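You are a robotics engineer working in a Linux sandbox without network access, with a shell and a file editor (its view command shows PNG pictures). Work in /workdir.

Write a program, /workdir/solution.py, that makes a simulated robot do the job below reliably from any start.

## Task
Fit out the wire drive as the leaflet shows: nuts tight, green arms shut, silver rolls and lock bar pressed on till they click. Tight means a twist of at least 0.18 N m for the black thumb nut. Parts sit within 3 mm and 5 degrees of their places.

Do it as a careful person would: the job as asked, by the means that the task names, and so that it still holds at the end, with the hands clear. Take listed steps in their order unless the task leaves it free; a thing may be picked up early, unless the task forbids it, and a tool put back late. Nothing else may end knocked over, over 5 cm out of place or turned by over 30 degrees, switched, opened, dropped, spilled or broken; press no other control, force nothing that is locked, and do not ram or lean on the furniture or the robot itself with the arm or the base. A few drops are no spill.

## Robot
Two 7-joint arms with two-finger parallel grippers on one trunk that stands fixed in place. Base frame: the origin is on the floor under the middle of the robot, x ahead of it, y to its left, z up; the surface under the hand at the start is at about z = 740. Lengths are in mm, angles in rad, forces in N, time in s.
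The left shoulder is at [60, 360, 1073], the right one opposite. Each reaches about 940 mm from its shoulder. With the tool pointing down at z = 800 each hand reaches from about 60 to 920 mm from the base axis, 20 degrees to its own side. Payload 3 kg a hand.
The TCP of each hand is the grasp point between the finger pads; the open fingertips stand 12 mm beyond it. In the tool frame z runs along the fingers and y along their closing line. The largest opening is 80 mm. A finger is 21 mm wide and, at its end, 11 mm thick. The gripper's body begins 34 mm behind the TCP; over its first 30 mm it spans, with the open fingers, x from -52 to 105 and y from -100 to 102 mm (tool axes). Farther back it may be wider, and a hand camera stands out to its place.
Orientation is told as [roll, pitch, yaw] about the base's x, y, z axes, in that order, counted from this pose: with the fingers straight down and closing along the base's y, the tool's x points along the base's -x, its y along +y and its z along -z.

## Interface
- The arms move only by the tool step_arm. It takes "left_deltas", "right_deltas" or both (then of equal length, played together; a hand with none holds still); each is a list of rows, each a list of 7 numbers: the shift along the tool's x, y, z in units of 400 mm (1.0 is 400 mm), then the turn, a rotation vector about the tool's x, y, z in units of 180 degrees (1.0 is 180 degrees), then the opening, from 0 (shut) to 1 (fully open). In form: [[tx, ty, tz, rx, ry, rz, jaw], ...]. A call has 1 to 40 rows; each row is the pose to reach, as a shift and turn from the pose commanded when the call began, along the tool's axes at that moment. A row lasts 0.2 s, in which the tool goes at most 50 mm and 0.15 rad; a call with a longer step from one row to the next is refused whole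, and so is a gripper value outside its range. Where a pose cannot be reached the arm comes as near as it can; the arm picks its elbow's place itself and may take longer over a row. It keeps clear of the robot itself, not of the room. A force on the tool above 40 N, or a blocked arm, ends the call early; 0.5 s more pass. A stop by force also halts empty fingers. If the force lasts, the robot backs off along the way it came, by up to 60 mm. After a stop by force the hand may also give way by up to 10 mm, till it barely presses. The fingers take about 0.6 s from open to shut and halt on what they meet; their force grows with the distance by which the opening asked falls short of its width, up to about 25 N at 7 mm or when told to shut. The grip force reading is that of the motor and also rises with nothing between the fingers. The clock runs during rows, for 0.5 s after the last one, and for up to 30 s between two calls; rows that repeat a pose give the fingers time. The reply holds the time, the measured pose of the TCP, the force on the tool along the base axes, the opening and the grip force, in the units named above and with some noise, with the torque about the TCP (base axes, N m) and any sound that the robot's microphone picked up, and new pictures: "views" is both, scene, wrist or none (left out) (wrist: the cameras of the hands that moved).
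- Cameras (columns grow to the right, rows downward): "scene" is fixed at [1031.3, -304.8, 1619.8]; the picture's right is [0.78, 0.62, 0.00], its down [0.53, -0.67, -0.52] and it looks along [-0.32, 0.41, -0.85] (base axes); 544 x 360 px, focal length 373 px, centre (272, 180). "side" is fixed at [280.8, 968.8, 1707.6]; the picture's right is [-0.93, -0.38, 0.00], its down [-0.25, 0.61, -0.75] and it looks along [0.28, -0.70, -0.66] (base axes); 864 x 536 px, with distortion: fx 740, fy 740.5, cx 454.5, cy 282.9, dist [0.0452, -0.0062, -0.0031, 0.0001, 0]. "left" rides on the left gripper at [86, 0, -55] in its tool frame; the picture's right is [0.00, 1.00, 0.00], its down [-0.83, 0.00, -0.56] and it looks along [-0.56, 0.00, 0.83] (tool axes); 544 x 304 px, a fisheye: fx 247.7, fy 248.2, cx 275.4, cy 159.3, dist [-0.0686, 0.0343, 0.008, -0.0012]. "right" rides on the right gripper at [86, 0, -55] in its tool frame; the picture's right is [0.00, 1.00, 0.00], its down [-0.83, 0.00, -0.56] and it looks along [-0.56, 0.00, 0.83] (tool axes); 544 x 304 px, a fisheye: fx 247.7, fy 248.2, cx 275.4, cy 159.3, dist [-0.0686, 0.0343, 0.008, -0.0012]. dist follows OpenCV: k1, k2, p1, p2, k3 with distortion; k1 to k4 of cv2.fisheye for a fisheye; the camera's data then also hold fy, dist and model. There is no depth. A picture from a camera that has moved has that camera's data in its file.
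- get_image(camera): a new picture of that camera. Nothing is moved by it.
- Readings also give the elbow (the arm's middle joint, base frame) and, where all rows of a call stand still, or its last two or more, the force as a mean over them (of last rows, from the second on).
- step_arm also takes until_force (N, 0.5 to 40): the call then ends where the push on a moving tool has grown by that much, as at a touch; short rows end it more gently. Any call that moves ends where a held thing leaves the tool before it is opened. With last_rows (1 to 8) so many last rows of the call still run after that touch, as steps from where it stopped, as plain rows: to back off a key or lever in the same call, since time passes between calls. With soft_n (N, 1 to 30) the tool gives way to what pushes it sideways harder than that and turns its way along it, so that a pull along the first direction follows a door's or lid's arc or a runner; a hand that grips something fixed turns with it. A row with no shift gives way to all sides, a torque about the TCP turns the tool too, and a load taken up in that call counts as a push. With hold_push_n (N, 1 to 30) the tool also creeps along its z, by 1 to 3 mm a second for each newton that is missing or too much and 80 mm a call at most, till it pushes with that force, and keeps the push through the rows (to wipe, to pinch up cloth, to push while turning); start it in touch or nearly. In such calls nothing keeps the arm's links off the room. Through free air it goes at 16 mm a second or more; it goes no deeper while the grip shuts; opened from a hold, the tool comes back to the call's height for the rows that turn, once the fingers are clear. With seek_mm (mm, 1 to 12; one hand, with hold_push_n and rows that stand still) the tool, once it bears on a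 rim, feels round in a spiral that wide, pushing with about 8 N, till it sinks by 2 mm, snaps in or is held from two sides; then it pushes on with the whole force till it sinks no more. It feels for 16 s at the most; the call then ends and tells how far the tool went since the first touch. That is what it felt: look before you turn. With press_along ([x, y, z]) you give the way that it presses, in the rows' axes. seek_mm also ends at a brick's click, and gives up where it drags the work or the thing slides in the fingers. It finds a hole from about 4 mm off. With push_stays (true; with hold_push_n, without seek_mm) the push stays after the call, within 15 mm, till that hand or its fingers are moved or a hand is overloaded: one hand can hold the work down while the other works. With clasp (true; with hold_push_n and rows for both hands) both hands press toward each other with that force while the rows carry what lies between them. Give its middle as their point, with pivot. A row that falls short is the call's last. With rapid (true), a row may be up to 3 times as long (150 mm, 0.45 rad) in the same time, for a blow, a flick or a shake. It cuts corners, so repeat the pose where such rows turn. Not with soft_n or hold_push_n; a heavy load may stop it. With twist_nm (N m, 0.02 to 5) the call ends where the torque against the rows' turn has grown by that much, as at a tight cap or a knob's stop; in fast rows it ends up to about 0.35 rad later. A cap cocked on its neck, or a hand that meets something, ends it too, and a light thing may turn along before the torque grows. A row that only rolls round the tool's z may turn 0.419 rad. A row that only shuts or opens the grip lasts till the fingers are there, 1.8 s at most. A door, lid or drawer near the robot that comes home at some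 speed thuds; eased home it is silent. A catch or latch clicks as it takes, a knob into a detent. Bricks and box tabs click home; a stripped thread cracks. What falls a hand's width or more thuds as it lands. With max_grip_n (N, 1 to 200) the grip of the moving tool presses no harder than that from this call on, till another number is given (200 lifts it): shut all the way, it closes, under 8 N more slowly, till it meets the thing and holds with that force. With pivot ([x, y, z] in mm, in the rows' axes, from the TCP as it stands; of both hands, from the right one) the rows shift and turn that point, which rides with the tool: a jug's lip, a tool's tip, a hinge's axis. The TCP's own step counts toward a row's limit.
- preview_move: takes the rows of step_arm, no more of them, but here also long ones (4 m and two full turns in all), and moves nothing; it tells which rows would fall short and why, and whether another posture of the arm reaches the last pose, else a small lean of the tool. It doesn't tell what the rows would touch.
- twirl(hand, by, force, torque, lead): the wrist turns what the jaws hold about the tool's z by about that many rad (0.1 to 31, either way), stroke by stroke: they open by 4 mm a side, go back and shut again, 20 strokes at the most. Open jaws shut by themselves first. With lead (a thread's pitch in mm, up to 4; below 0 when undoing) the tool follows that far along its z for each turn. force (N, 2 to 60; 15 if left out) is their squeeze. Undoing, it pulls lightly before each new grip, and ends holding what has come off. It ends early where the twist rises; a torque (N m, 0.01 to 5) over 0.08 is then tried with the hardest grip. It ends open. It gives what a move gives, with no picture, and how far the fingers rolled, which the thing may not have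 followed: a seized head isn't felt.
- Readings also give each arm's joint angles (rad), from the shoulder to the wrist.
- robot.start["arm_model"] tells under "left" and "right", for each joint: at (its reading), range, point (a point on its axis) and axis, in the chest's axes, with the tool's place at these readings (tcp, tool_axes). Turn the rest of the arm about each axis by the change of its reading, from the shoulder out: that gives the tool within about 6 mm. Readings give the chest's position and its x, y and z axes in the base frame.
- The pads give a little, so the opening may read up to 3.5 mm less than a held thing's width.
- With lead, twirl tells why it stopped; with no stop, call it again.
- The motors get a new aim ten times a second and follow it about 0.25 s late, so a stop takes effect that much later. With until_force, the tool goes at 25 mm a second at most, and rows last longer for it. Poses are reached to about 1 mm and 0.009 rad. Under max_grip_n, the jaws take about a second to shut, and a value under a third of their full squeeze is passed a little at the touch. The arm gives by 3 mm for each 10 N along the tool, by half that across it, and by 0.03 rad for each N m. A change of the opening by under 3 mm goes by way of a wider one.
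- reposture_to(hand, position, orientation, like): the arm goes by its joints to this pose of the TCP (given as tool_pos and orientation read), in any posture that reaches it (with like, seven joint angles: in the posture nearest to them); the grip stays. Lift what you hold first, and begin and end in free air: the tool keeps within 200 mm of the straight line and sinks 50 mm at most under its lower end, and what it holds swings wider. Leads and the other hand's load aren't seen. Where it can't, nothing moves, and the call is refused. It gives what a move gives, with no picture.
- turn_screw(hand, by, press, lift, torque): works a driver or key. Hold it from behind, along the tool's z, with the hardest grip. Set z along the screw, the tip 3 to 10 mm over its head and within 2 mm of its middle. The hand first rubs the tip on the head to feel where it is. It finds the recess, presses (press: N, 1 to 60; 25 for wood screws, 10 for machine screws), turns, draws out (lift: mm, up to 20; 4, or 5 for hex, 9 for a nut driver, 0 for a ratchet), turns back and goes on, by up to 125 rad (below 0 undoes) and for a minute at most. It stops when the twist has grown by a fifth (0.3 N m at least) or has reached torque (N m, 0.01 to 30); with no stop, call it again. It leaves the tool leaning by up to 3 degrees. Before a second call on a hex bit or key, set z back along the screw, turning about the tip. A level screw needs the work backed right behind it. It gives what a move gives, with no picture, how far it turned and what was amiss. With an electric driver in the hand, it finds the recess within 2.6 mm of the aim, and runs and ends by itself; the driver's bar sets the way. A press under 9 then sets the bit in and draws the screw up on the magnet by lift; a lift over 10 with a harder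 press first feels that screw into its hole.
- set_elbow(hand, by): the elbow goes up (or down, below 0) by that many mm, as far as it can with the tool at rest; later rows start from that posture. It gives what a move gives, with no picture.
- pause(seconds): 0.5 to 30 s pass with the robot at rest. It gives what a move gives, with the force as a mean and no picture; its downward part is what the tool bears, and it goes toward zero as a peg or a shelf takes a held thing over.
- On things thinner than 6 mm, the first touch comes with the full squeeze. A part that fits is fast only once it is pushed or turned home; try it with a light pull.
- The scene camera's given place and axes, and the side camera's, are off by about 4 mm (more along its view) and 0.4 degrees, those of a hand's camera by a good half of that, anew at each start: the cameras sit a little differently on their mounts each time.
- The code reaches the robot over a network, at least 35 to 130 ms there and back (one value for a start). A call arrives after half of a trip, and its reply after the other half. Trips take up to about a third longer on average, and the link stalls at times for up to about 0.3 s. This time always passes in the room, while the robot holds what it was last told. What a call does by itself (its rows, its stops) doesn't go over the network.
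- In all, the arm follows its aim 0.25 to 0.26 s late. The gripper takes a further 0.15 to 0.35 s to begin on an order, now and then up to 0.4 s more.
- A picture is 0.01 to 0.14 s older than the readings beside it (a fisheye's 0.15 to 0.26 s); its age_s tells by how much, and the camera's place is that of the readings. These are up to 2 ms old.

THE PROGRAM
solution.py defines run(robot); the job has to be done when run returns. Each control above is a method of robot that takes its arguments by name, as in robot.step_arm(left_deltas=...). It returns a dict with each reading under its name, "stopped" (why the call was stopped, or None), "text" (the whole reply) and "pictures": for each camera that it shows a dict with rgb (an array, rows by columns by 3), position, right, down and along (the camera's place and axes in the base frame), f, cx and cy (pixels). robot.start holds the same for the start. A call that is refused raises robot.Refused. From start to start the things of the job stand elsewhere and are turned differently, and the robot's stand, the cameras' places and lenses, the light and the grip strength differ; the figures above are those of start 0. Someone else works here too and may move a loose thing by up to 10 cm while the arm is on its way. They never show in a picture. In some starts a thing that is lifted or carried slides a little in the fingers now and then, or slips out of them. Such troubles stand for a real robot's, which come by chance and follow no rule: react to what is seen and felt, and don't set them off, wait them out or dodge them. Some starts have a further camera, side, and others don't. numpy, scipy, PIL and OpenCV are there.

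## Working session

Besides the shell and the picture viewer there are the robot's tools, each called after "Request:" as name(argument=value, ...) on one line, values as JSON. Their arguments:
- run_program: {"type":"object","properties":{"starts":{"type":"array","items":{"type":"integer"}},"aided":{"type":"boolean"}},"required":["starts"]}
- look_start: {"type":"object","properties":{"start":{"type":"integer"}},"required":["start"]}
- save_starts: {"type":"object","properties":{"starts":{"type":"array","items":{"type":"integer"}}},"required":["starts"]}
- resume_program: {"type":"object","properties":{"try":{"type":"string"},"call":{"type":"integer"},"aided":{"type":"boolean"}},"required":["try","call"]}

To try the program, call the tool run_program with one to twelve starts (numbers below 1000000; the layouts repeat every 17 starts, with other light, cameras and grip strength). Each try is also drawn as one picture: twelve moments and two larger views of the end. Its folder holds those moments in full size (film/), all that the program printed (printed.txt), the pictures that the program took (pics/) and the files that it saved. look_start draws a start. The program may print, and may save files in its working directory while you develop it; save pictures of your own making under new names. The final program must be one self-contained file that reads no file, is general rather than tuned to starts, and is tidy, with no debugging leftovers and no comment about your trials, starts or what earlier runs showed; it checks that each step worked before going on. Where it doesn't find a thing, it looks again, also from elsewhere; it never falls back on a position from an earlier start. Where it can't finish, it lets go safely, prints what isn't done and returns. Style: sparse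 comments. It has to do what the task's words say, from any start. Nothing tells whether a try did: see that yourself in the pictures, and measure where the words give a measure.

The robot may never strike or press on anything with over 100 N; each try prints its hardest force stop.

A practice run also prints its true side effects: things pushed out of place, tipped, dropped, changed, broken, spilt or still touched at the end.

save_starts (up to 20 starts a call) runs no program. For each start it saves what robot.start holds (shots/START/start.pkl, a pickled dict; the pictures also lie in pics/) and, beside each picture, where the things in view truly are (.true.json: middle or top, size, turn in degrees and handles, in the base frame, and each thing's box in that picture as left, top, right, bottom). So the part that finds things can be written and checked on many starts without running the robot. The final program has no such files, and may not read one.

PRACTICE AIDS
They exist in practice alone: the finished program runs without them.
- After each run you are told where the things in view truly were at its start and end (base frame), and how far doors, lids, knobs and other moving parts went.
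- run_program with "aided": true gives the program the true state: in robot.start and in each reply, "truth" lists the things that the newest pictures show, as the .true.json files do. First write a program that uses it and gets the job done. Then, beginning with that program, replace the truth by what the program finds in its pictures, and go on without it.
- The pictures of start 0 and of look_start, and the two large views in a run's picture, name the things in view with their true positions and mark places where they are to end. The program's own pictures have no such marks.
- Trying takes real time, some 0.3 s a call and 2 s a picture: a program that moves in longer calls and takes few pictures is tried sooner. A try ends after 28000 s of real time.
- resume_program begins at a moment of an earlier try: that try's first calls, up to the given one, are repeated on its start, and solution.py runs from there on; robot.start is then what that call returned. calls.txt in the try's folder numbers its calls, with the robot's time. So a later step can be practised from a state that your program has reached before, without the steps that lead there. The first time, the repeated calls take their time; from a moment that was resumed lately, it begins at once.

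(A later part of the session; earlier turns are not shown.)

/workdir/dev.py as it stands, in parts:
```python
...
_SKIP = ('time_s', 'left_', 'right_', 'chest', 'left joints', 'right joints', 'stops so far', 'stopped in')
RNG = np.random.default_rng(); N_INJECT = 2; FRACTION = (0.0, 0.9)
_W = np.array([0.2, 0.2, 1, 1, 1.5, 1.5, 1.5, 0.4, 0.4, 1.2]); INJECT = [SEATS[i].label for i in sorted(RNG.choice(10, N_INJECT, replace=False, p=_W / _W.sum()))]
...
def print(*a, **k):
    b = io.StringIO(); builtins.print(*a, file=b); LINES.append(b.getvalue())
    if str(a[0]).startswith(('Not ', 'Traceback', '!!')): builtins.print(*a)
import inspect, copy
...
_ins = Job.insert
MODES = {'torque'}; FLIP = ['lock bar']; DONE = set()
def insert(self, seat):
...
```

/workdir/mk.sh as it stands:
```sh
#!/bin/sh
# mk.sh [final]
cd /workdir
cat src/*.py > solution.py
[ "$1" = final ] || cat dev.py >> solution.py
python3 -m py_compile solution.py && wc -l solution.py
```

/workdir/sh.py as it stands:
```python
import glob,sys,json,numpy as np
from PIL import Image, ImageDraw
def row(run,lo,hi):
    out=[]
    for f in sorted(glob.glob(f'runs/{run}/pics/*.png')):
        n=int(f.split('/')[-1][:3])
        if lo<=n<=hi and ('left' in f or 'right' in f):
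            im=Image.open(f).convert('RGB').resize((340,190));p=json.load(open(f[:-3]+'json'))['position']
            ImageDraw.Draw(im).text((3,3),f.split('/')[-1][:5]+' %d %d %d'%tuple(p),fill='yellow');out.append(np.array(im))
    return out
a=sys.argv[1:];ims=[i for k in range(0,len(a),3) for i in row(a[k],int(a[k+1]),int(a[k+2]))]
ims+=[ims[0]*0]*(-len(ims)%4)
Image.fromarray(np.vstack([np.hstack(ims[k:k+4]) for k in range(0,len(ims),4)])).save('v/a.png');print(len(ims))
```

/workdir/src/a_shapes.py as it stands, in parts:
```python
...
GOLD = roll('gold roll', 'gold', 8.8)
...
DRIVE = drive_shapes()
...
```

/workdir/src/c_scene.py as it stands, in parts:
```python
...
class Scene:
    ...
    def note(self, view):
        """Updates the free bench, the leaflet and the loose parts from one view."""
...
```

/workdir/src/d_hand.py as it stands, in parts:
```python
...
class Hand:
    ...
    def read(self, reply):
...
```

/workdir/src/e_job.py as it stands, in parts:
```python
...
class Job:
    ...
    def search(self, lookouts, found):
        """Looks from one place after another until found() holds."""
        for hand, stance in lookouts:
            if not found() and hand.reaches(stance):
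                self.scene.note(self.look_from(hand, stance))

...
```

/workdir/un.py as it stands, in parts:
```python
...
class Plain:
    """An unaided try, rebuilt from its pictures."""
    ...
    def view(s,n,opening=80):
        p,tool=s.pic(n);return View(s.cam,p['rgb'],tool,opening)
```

View /workdir/v/a.png

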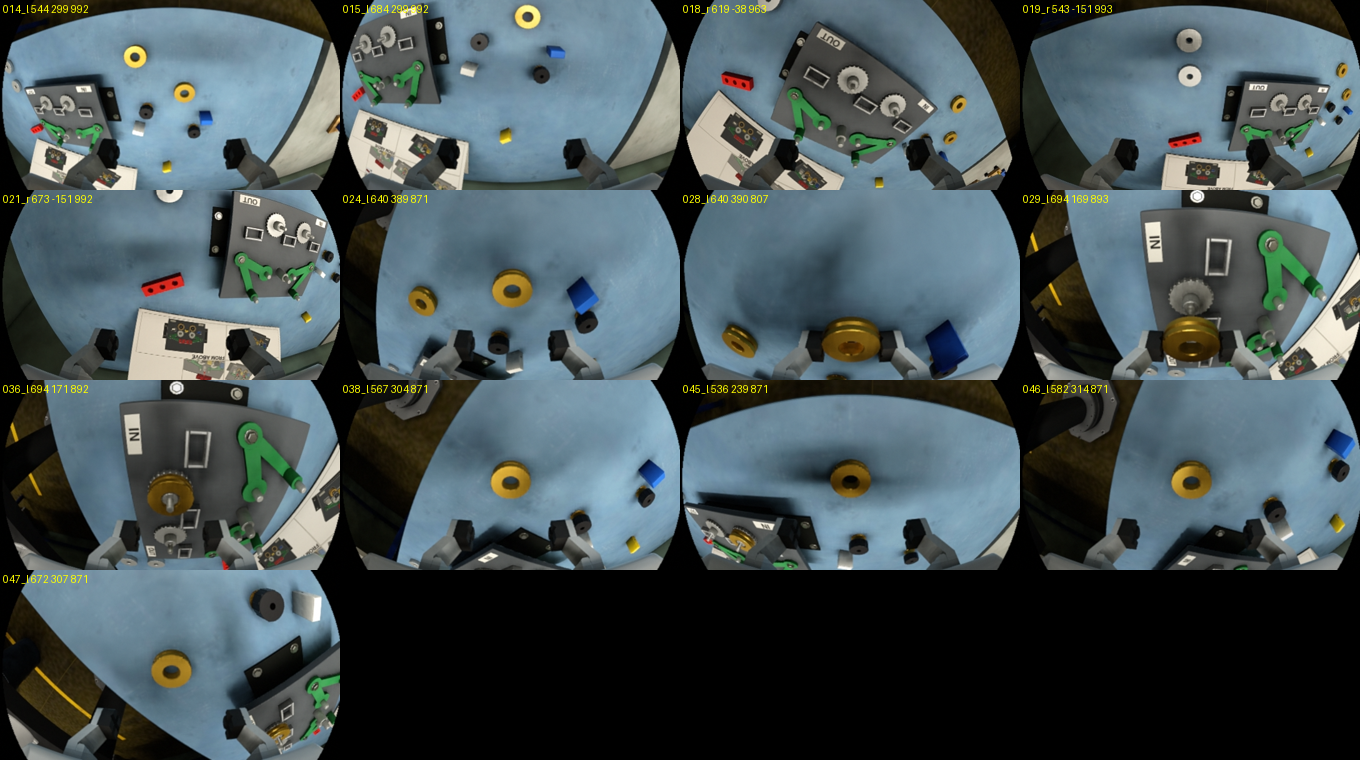

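```bash
cd /workdir && ls runs/041_start322/pics | sed -n 30,64p | tr '\n' ' '; ls runs/041_start322/film; cat runs/041_start322/printed.txt; grep -v "step_arm$\|twirl$\|set_elbow$" runs/041_start322/calls.txt; ls -la runs/041_start322
```

```text
021_right.png 024_left.json 024_left.png 028_left.json 028_left.png 029_left.json 029_left.png 036_left.json 036_left.png 038_left.json 038_left.png 045_left.json 045_left.png 046_left.json 046_left.png 047_left.json 047_left.png 049_left.json 049_left.png 052_left.json 052_left.png 056_left.json 056_left.png 058_left.json 058_left.png 067_left.json 067_left.png 068_left.json 068_left.png 072_left.json 072_left.png 073_left.json 073_left.png 093_left.json 093_left.png 00_0s.png
01_19s.png
02_67s.png
03_89s.png
04_106s.png
05_129s.png
06_175s.png
07_321s.png
08_460s.png
09_593s.png
10_737s.png
11_853s.png
The grasp of a gold roll failed
The left thumb nut is tight: 0.45 N m
The right thumb nut is tight: 0.45 N m
The wire drive is fitted out
total 1684
drwxr-xr-x   4 agent agent    4096 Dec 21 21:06 .
drwxr-xr-x 153 agent agent    4096 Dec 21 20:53 ..
-rw-r--r--   1 agent agent    3991 Jan  1  1970 calls.txt
drwxr-xr-x   2 agent agent    4096 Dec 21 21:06 film
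-rw-r--r--   1 agent agent 1614222 Jan  1  1970 film.png
drwxr-xr-x   2 agent agent    4096 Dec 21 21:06 pics
-rw-r--r--   1 agent agent     138 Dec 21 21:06 printed.txt
-rw-r--r--   1 agent agent   81157 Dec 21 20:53 solution.py
```

View /workdir/runs/041_start322/film.png

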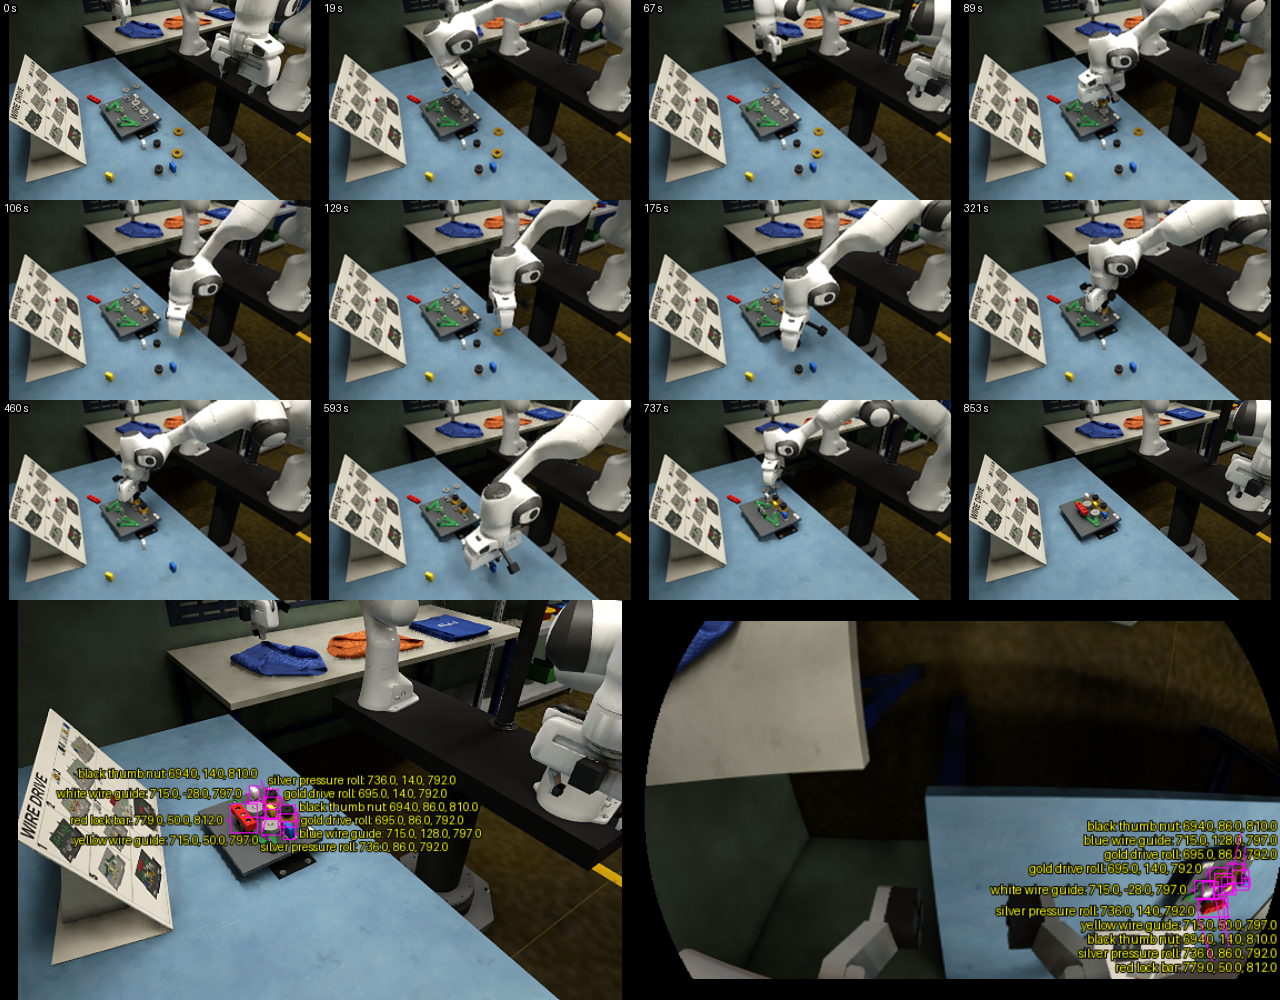

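```bash
cd /workdir && cat > t37.py <<'E'
from un import *
R=Plain('041_start322');sc=R.scene
for n in (14,24,38,45,46,47,49,52):
    v=R.view(n,60 if n in (24,38) else 80)
    print(n,v.tool[:3,3],[(p.kind.name,p.centre,round(p.score,2)) for p in sc.note(v) if p.kind is GOLD])
print(R.view(56).tool[:3,3])
E
OMP_NUM_THREADS=1 OPENBLAS_NUM_THREADS=1 python3 t37.py; ls runs/041_start319/pics | grep png | tr '\n' ' '
```

```text
drive 0.858715 [760.09  49.17 779.  ]
14 [630.26 300.32 939.04] [('gold roll', array([695.6 , 324.18, 745.  ]), np.float32(0.98)), ('gold roll', array([622.33, 238.27, 745.  ]), np.float32(0.97))]
24 [696.21 323.85 817.74] [('gold roll', array([622.3 , 238.89, 745.  ]), np.float32(0.97)), ('gold roll', array([695.33, 324.52, 745.  ]), np.float32(0.97))]
38 [622.98 239.84 818.14] [('gold roll', array([622.2 , 238.13, 745.  ]), np.float32(0.97))]
45 [622.48 240.09 818.23] [('gold roll', array([622.06, 238.26, 745.  ]), np.float32(0.96))]
46 [622.62 238.7  817.02] [('gold roll', array([622.06, 238.6 , 745.  ]), np.float32(0.94))]
47 [622.86 237.35 818.  ] [('gold roll', array([622.26, 238.26, 745.  ]), np.float32(0.96))]
49 [621.31 237.49 817.9 ] [('gold roll', array([622.01, 237.95, 745.  ]), np.float32(0.98))]
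52 [621.23 238.91 818.4 ] [('gold roll', array([621.97, 238.47, 745.  ]), np.float32(0.99))]
[622.72 239.08 753.71]
000_left.png 000_right.png 000_scene.png 000_side.png 002_left.png 004_left.png 006_left.png 007_left.png 009_left.png 010_left.png 014_left.png 015_left.png 018_right.png 019_right.png 021_right.png 024_left.png 028_left.png 029_left.png 036_left.png 038_left.png 042_left.png 043_left.png 052_left.png 053_left.png 057_left.png 058_left.png 076_left.png 077_left.png 081_left.png 082_left.png 099_left.png 101_left.png 104_left.png 105_left.png 115_left.png 116_left.png 119_left.png 120_left.png 126_left.png 133_left.png 144_left.png 145_left.png 146_left.png 147_left.png 149_left.png 157_left.png 168_left.png 169_left.png 170_left.png 171_left.png 172_left.png 174_left.png 178_left.png 180_left.png 185_left.png 186_left.png 192_left.png 199_left.png 200_left.png 203_left.png 204_left.png 210_left.png 211_left.png 213_right.png 216_right.png 220_right.png 222_left.png 226_left.png 227_left.png 232_left.png 233_left.png 235_right.png 238_right.png 243_right.png 245_left.png 248_left.png 249_left.png 254_left.png 
```

```bash
cd /workdir && sed -i "s/N_INJECT = 2/N_INJECT = 0/; s/MODES = {'torque'}/MODES = set()/" dev.py && sed -i "s/startswith(('Not ', 'Traceback', '!!'))/startswith(('Not ', 'Traceback', '!!', 'The grasp', 'The wire'))/" dev.py && ./mk.sh && cat lg.sh
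```

```text
1854 solution.py
#!/bin/sh
# lg.sh rundir from to
sed -n "/^#$2 /,/^#$3 /p" runs/$1/log.txt | sed -e 's/fit>fit>//' -e "s/; the commanded.*\['/ ['/" -e "s/; the comm[a-z ]*//" -e 's/stopped in row \([0-9]*\) (left hand):/@\1/' -e 's/the force on the tool changed by as much as was asked/touch/' -e 's/>travel>move//' -e "s/'//g" | cut -c1-${4:-200}
```

Request:
run_program(starts=[322,319], aided=true)

```text
start 322: the program ran to its end; ended at 871 s after 203 calls; force stops 0; side effects: none; picture: runs/042_start322/film.png
truly, at the start (base frame, mm): gold drive roll middle [622.0, 239.0, 746.0], turned -56.0 degrees; gold drive roll middle [695.0, 325.0, 746.0], turned -74.0 degrees; blue wire guide middle [750.0, 371.0, 757.0], turned -90.0 degrees; yellow wire guide middle [944.0, 286.0, 757.0], turned -59.0 degrees; white wire guide middle [781.0, 228.0, 757.0], turned -109.0 degrees; black thumb nut middle [735.0, 250.0, 752.0], turned -96.0 degrees; silver pressure roll middle [662.0, -154.0, 746.0], turned -97.0 degrees; black thumb nut middle [794.0, 351.0, 752.0], turned -118.0 degrees; silver pressure roll middle [598.0, -155.0, 746.0], turned -68.0 degrees; red lock bar middle [831.0, -168.0, 748.0], turned -71.0 degrees; right pressure arm middle [789.0, -12.0, 787.0], turned to 45.0 degrees (shut 0.0, open 45.0); left pressure arm middle [789.0, 112.0, 787.0], turned to 45.0 degrees (shut 0.0, open 45.0)
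truly, at the end (base frame, mm): gold drive roll middle [695.0, 86.0, 792.0], turned -101.0 degrees; gold drive roll middle [695.0, 14.0, 792.0], turned -120.0 degrees; blue wire guide middle [715.0, 128.0, 797.0], turned -90.0 degrees; yellow wire guide middle [715.0, 50.0, 797.0], turned -90.0 degrees; white wire guide middle [715.0, -28.0, 797.0], turned -90.0 degrees; black thumb nut middle [694.0, 86.0, 810.0], turned -158.0 degrees; silver pressure roll middle [736.0, 86.0, 792.0], turned -46.0 degrees; black thumb nut middle [694.0, 14.0, 810.0], turned -179.0 degrees; silver pressure roll middle [736.0, 14.0, 792.0], turned -18.0 degrees; red lock bar middle [779.0, 50.0, 812.0], turned -90.0 degrees
truly, parts that move: right pressure arm turns from 0 (shut) to 45 (open) degrees: 45 at the start, -0 to 45 on the way, 0.3 at the end; left pressure arm turns from 0 (shut) to 45 (open) degrees: 45 at the start, -0 to 45 on the way, 0.5 at the end
The wire drive is fitted out
cpu 78 wall 609 pics 66

start 319: the program ran to its end; ended at 864 s after 203 calls; force stops 0; side effects: none; picture: runs/042_start319/film.png
truly, at the start (base frame, mm): gold drive roll middle [634.0, 219.0, 746.0], turned -76.0 degrees; gold drive roll middle [583.0, 350.0, 746.0], turned -95.0 degrees; blue wire guide middle [775.0, 308.0, 757.0], turned -124.0 degrees; yellow wire guide middle [939.0, 241.0, 757.0], turned -98.0 degrees; white wire guide middle [806.0, 202.0, 757.0], turned -76.0 degrees; black thumb nut middle [753.0, 255.0, 752.0], turned -75.0 degrees; silver pressure roll middle [639.0, -141.0, 746.0], turned -104.0 degrees; black thumb nut middle [812.0, 377.0, 752.0], turned -80.0 degrees; silver pressure roll middle [601.0, -245.0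, 746.0], turned -115.0 degrees; red lock bar middle [782.0, -169.0, 748.0], turned -123.0 degrees; right pressure arm middle [789.0, -12.0, 787.0], turned to 45.0 degrees (shut 0.0, open 45.0); left pressure arm middle [789.0, 112.0, 787.0], turned to 45.0 degrees (shut 0.0, open 45.0)
truly, at the end (base frame, mm): gold drive roll middle [695.0, 86.0, 792.0], turned -116.0 degrees; gold drive roll middle [695.0, 14.0, 792.0], turned -135.0 degrees; blue wire guide middle [715.0, 128.0, 797.0], turned -90.0 degrees; yellow wire guide middle [715.0, 50.0, 797.0], turned -90.0 degrees; white wire guide middle [715.0, -28.0, 797.0], turned -90.0 degrees; black thumb nut middle [694.0, 86.0, 810.0], turned -136.0 degrees; silver pressure roll middle [736.0, 86.0, 792.0], turned -45.0 degrees; black thumb nut middle [695.0, 14.0, 810.0], turned -146.0 degrees; silver pressure roll middle [736.0, 14.0, 792.0], turned -65.0 degrees; red lock bar middle [779.0, 50.0, 812.0], turned -90.0 degrees
truly, parts that move: right pressure arm turns from 0 (shut) to 45 (open) degrees: 45 at the start, -0 to 45 on the way, 0.1 at the end; left pressure arm turns from 0 (shut) to 45 (open) degrees: 45 at the start, -0 to 45 on the way, 0.5 at the end
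The wire drive is fitted out
cpu 72 wall 598 pics 68
```

```bash
cd /workdir && ./mk.sh final && ./lg.sh 042_start322 15 30 190 | grep -v "SAW\|LOAD"; echo; awk '/^#/{ if (match($0,/F\[[^]]*\]/)) { s=substr($0,RSTART+2,RLENGTH-3); split(s,a,","); f=sqrt(a[1]^2+a[2]^2+a[3]^2); if (f>15) print int(f), substr($0,1,170) } }' runs/042_start322/log.txt | head; python3 sh.py 041_start319 144 178
```

```text
1734 solution.py
#15 76 r fetch>confirm>look_from>go>park  p[430.2, -519.2, 999.7] o[-0.002, -0.001, 0.0] j80.0 F[-0.2, 0.7, 0.2] E1398  
#16 79 l fetch>confirm>look_from>go {views: wrist} p[694.9, 323.7, 818.3] o[-0.001, -0.004, -0.871] j54.9 F[-0.2, -0.4, -0.8] E1280  
#17 83 l fetch>confirm>look_from>go {views: wrist} p[621.6, 239.5, 818.7] o[-0.002, 0.003, -0.878] j54.9 F[-0.1, -1.2, -0.3] E1311  
#18 86 l fetch>pick>go  p[622.2, 239.1, 773.7] o[-0.002, 0.003, -0.876] j54.9 F[0.5, 0.3, 0.8] E1287  
#19 88 l fetch>pick>move {until_force: 6} p[621.9, 238.1, 753.7] o[-0.002, 0.003, -0.878] j54.9 F[0.2, 0.7, 0.3] E1273  
#20 90 l fetch>pick>set_jaw>stay {views: wrist} p[621.9, 238.4, 753.7] o[-0.002, 0.004, -0.869] j38.6 F[-1.0, -0.7, 0.2] E1273  
#21 93 l insert>insert>go {views: wrist} p[694.6, 85.8, 840.1] o[-0.002, -0.003, -1.575] j38.2 F[-0.7, 0.2, -1.2] E1246  
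   HELD gold drive roll off(tool) [ 0.3 -0.6  2.4] tilt 1
#22 98 l insert>insert>move {until_force: 4} p[694.5, 85.9, 802.7] o[-0.002, -0.003, -1.575] j38.2 F[0.4, 0.2, 0.6] E1228 @16 touch
#23 99 l insert>insert>press>stay {hold_push_n: 6} p[694.8, 86.1, 802.7] o[-0.002, -0.001, -1.575] j38.2 F[-2.4, 1.5, 5.8] E1227  
#24 100 l insert>insert>press>rise>move  p[694.8, 86.1, 802.7] o[-0.002, -0.001, -1.575] j38.2 F[0.6, 0.2, 2.9] E1225  
#25 102 l release>set_jaw>stay  p[695.0, 86.1, 801.7] o[-0.002, -0.001, -1.575] j46.6 F[-0.6, 0.3, 0.1] E1223  
#26 105 l release>rise>move {views: wrist} p[694.2, 86.7, 841.8] o[-0.002, -0.001, -1.575] j46.6 F[0.8, 0.5, 0.3] E1248  
   SITS left gold roll
== FIT right gold roll
#27 109 l fetch>search>look_from>go {views: wrist} p[628.2, 299.7, 938.8] o[0.002, -0.005, 0.007] j46.6 F[0.2, 0.3, -0.3] E1358  
#28 114 l fetch>confirm>look_from>go {views: wrist} p[687.4, 405.2, 817.8] o[0.002, 0.002, -0.871] j55.5 F[-0.1, 0.0, 0.3] E1285  
#29 116 l fetch>pick>go  p[688.6, 404.7, 773.1] o[0.002, 0.002, -0.871] j55.5 F[0.5, 0.0, -0.4] E1258  
#30 118 l fetch>pick>move {until_force: 6} p[687.9, 404.3, 752.4] o[0.002, 0.002, -0.871] j55.5 F[0.7, 0.2, -0.4] E1247  

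16 #199 860 l fit>fit>insert>insert>press>stay {'hold_push_n': 12} p[779.1, 48.8, 821.9] o[0.003, 0.0, -1.571] j21.1 F[-6.7, 3.6, 14.1] E1128  
16
```

View /workdir/v/a.png

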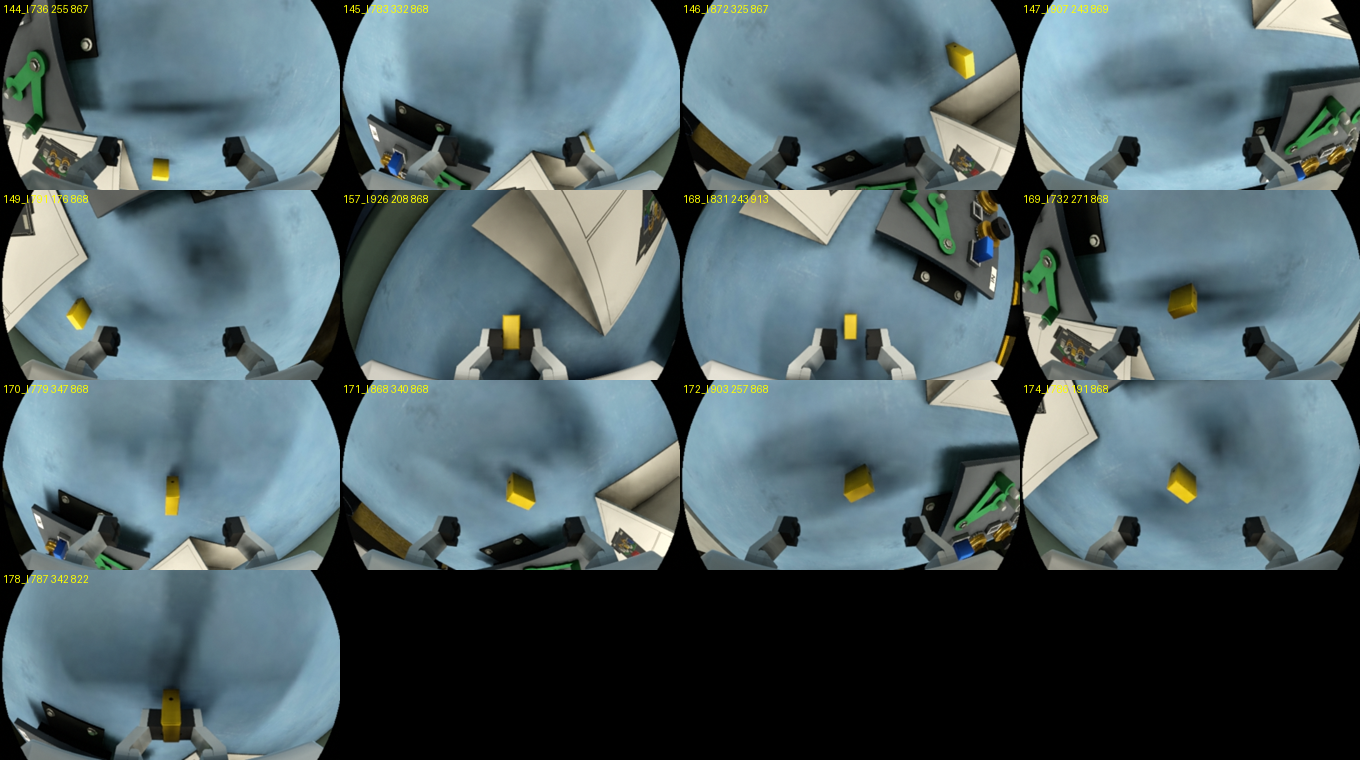

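```bash
cd /workdir && python3 - <<'E'
import glob,re,numpy as np
Z=[];n=0
for f in sorted(glob.glob('runs/0[34]*/log.txt')):
    L=open(f).read().split('\n');ctx='';bench=None
    for l in L:
        if l.startswith('== FIT'): ctx=l[7:]
        if l.startswith('   DRIVE'): bench=float(re.findall(r'\[(.*?)\]',l)[0].split(',')[2])-40
        if l.startswith('#') and ('pick>move {' in l or 'pick>go' in l):
            p=eval(re.search(r' p(\[.*?\])',l)[1]);o=eval(re.search(r' o(\[.*?\])',l)[1]);F=eval(re.search(r' F(\[.*?\])',l)[1])
            if 'pick>move' in l:
                n+=1
                if 'roll' in ctx and abs(o[1])<.02 and p[2]<760: Z.append((p[2],bench))
            if 'stopped' in l: print(f[5:17],ctx,l.split()[0],l.split()[3][-12:],p,o,F,'bench %.1f'%bench,l[l.index('stopped'):][:75].replace('(left hand): the force on the tool changed by as much as was asked','touch'))
Z=np.array(Z);print(n,len(Z),np.percentile(Z[:,0],[0,1,5,50,95,100]),np.percentile(Z[:,1],[0,5,50,95,100]))
E
```

```text
033_start217 right thumb nut #122 ch>pick>move [860.7, 380.2, 766.4] [-0.002, 0.796, -1.92] [0.1, 0.2, 0.1] bench 739.9 stopped in row 7 (left hand): the force on the tool changed by as much as w
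037_start234 lock bar #339 ch>pick>move [741.8, 7.6, 818.0] [0.002, 0.002, 1.306] [0.2, -0.2, -0.1] bench 739.7 stopped in row 6 (right hand): the force on the tool changed by as much as 
037_start234 lock bar #352 ch>pick>move [742.5, 8.2, 817.9] [-0.004, 0.0, -1.829] [-0.1, 0.0, 0.3] bench 739.7 stopped in row 6 (left hand): the force on the tool changed by as much as w
037_start234 lock bar #362 ch>pick>move [742.2, 7.9, 817.9] [0.002, 0.002, 1.309] [1.3, -0.6, 1.3] bench 739.7 stopped in row 6 (left hand): the force on the tool changed by as much as w
037_start234 lock bar #443 ch>pick>move [717.5, 25.9, 827.7] [0.002, 0.003, 0.701] [0.3, -1.4, 0.6] bench 739.7 stopped in row 5 (right hand): the force on the tool changed by as much as 
038_start248 left thumb nut #66 ch>pick>move [734.6, 214.9, 765.5] [-0.009, 0.797, 2.143] [-0.4, -0.7, 0.7] bench 739.2 stopped in row 7 (left hand): the force on the tool changed by as much as w
326 93 [752.    752.368 753.16  754.2   755.2   755.9  ] [739.04 739.2  739.77 740.52 740.52]
```

```bash
cd /workdir && cmp solution.py old/final_041.py && echo same
```

```text
same
```

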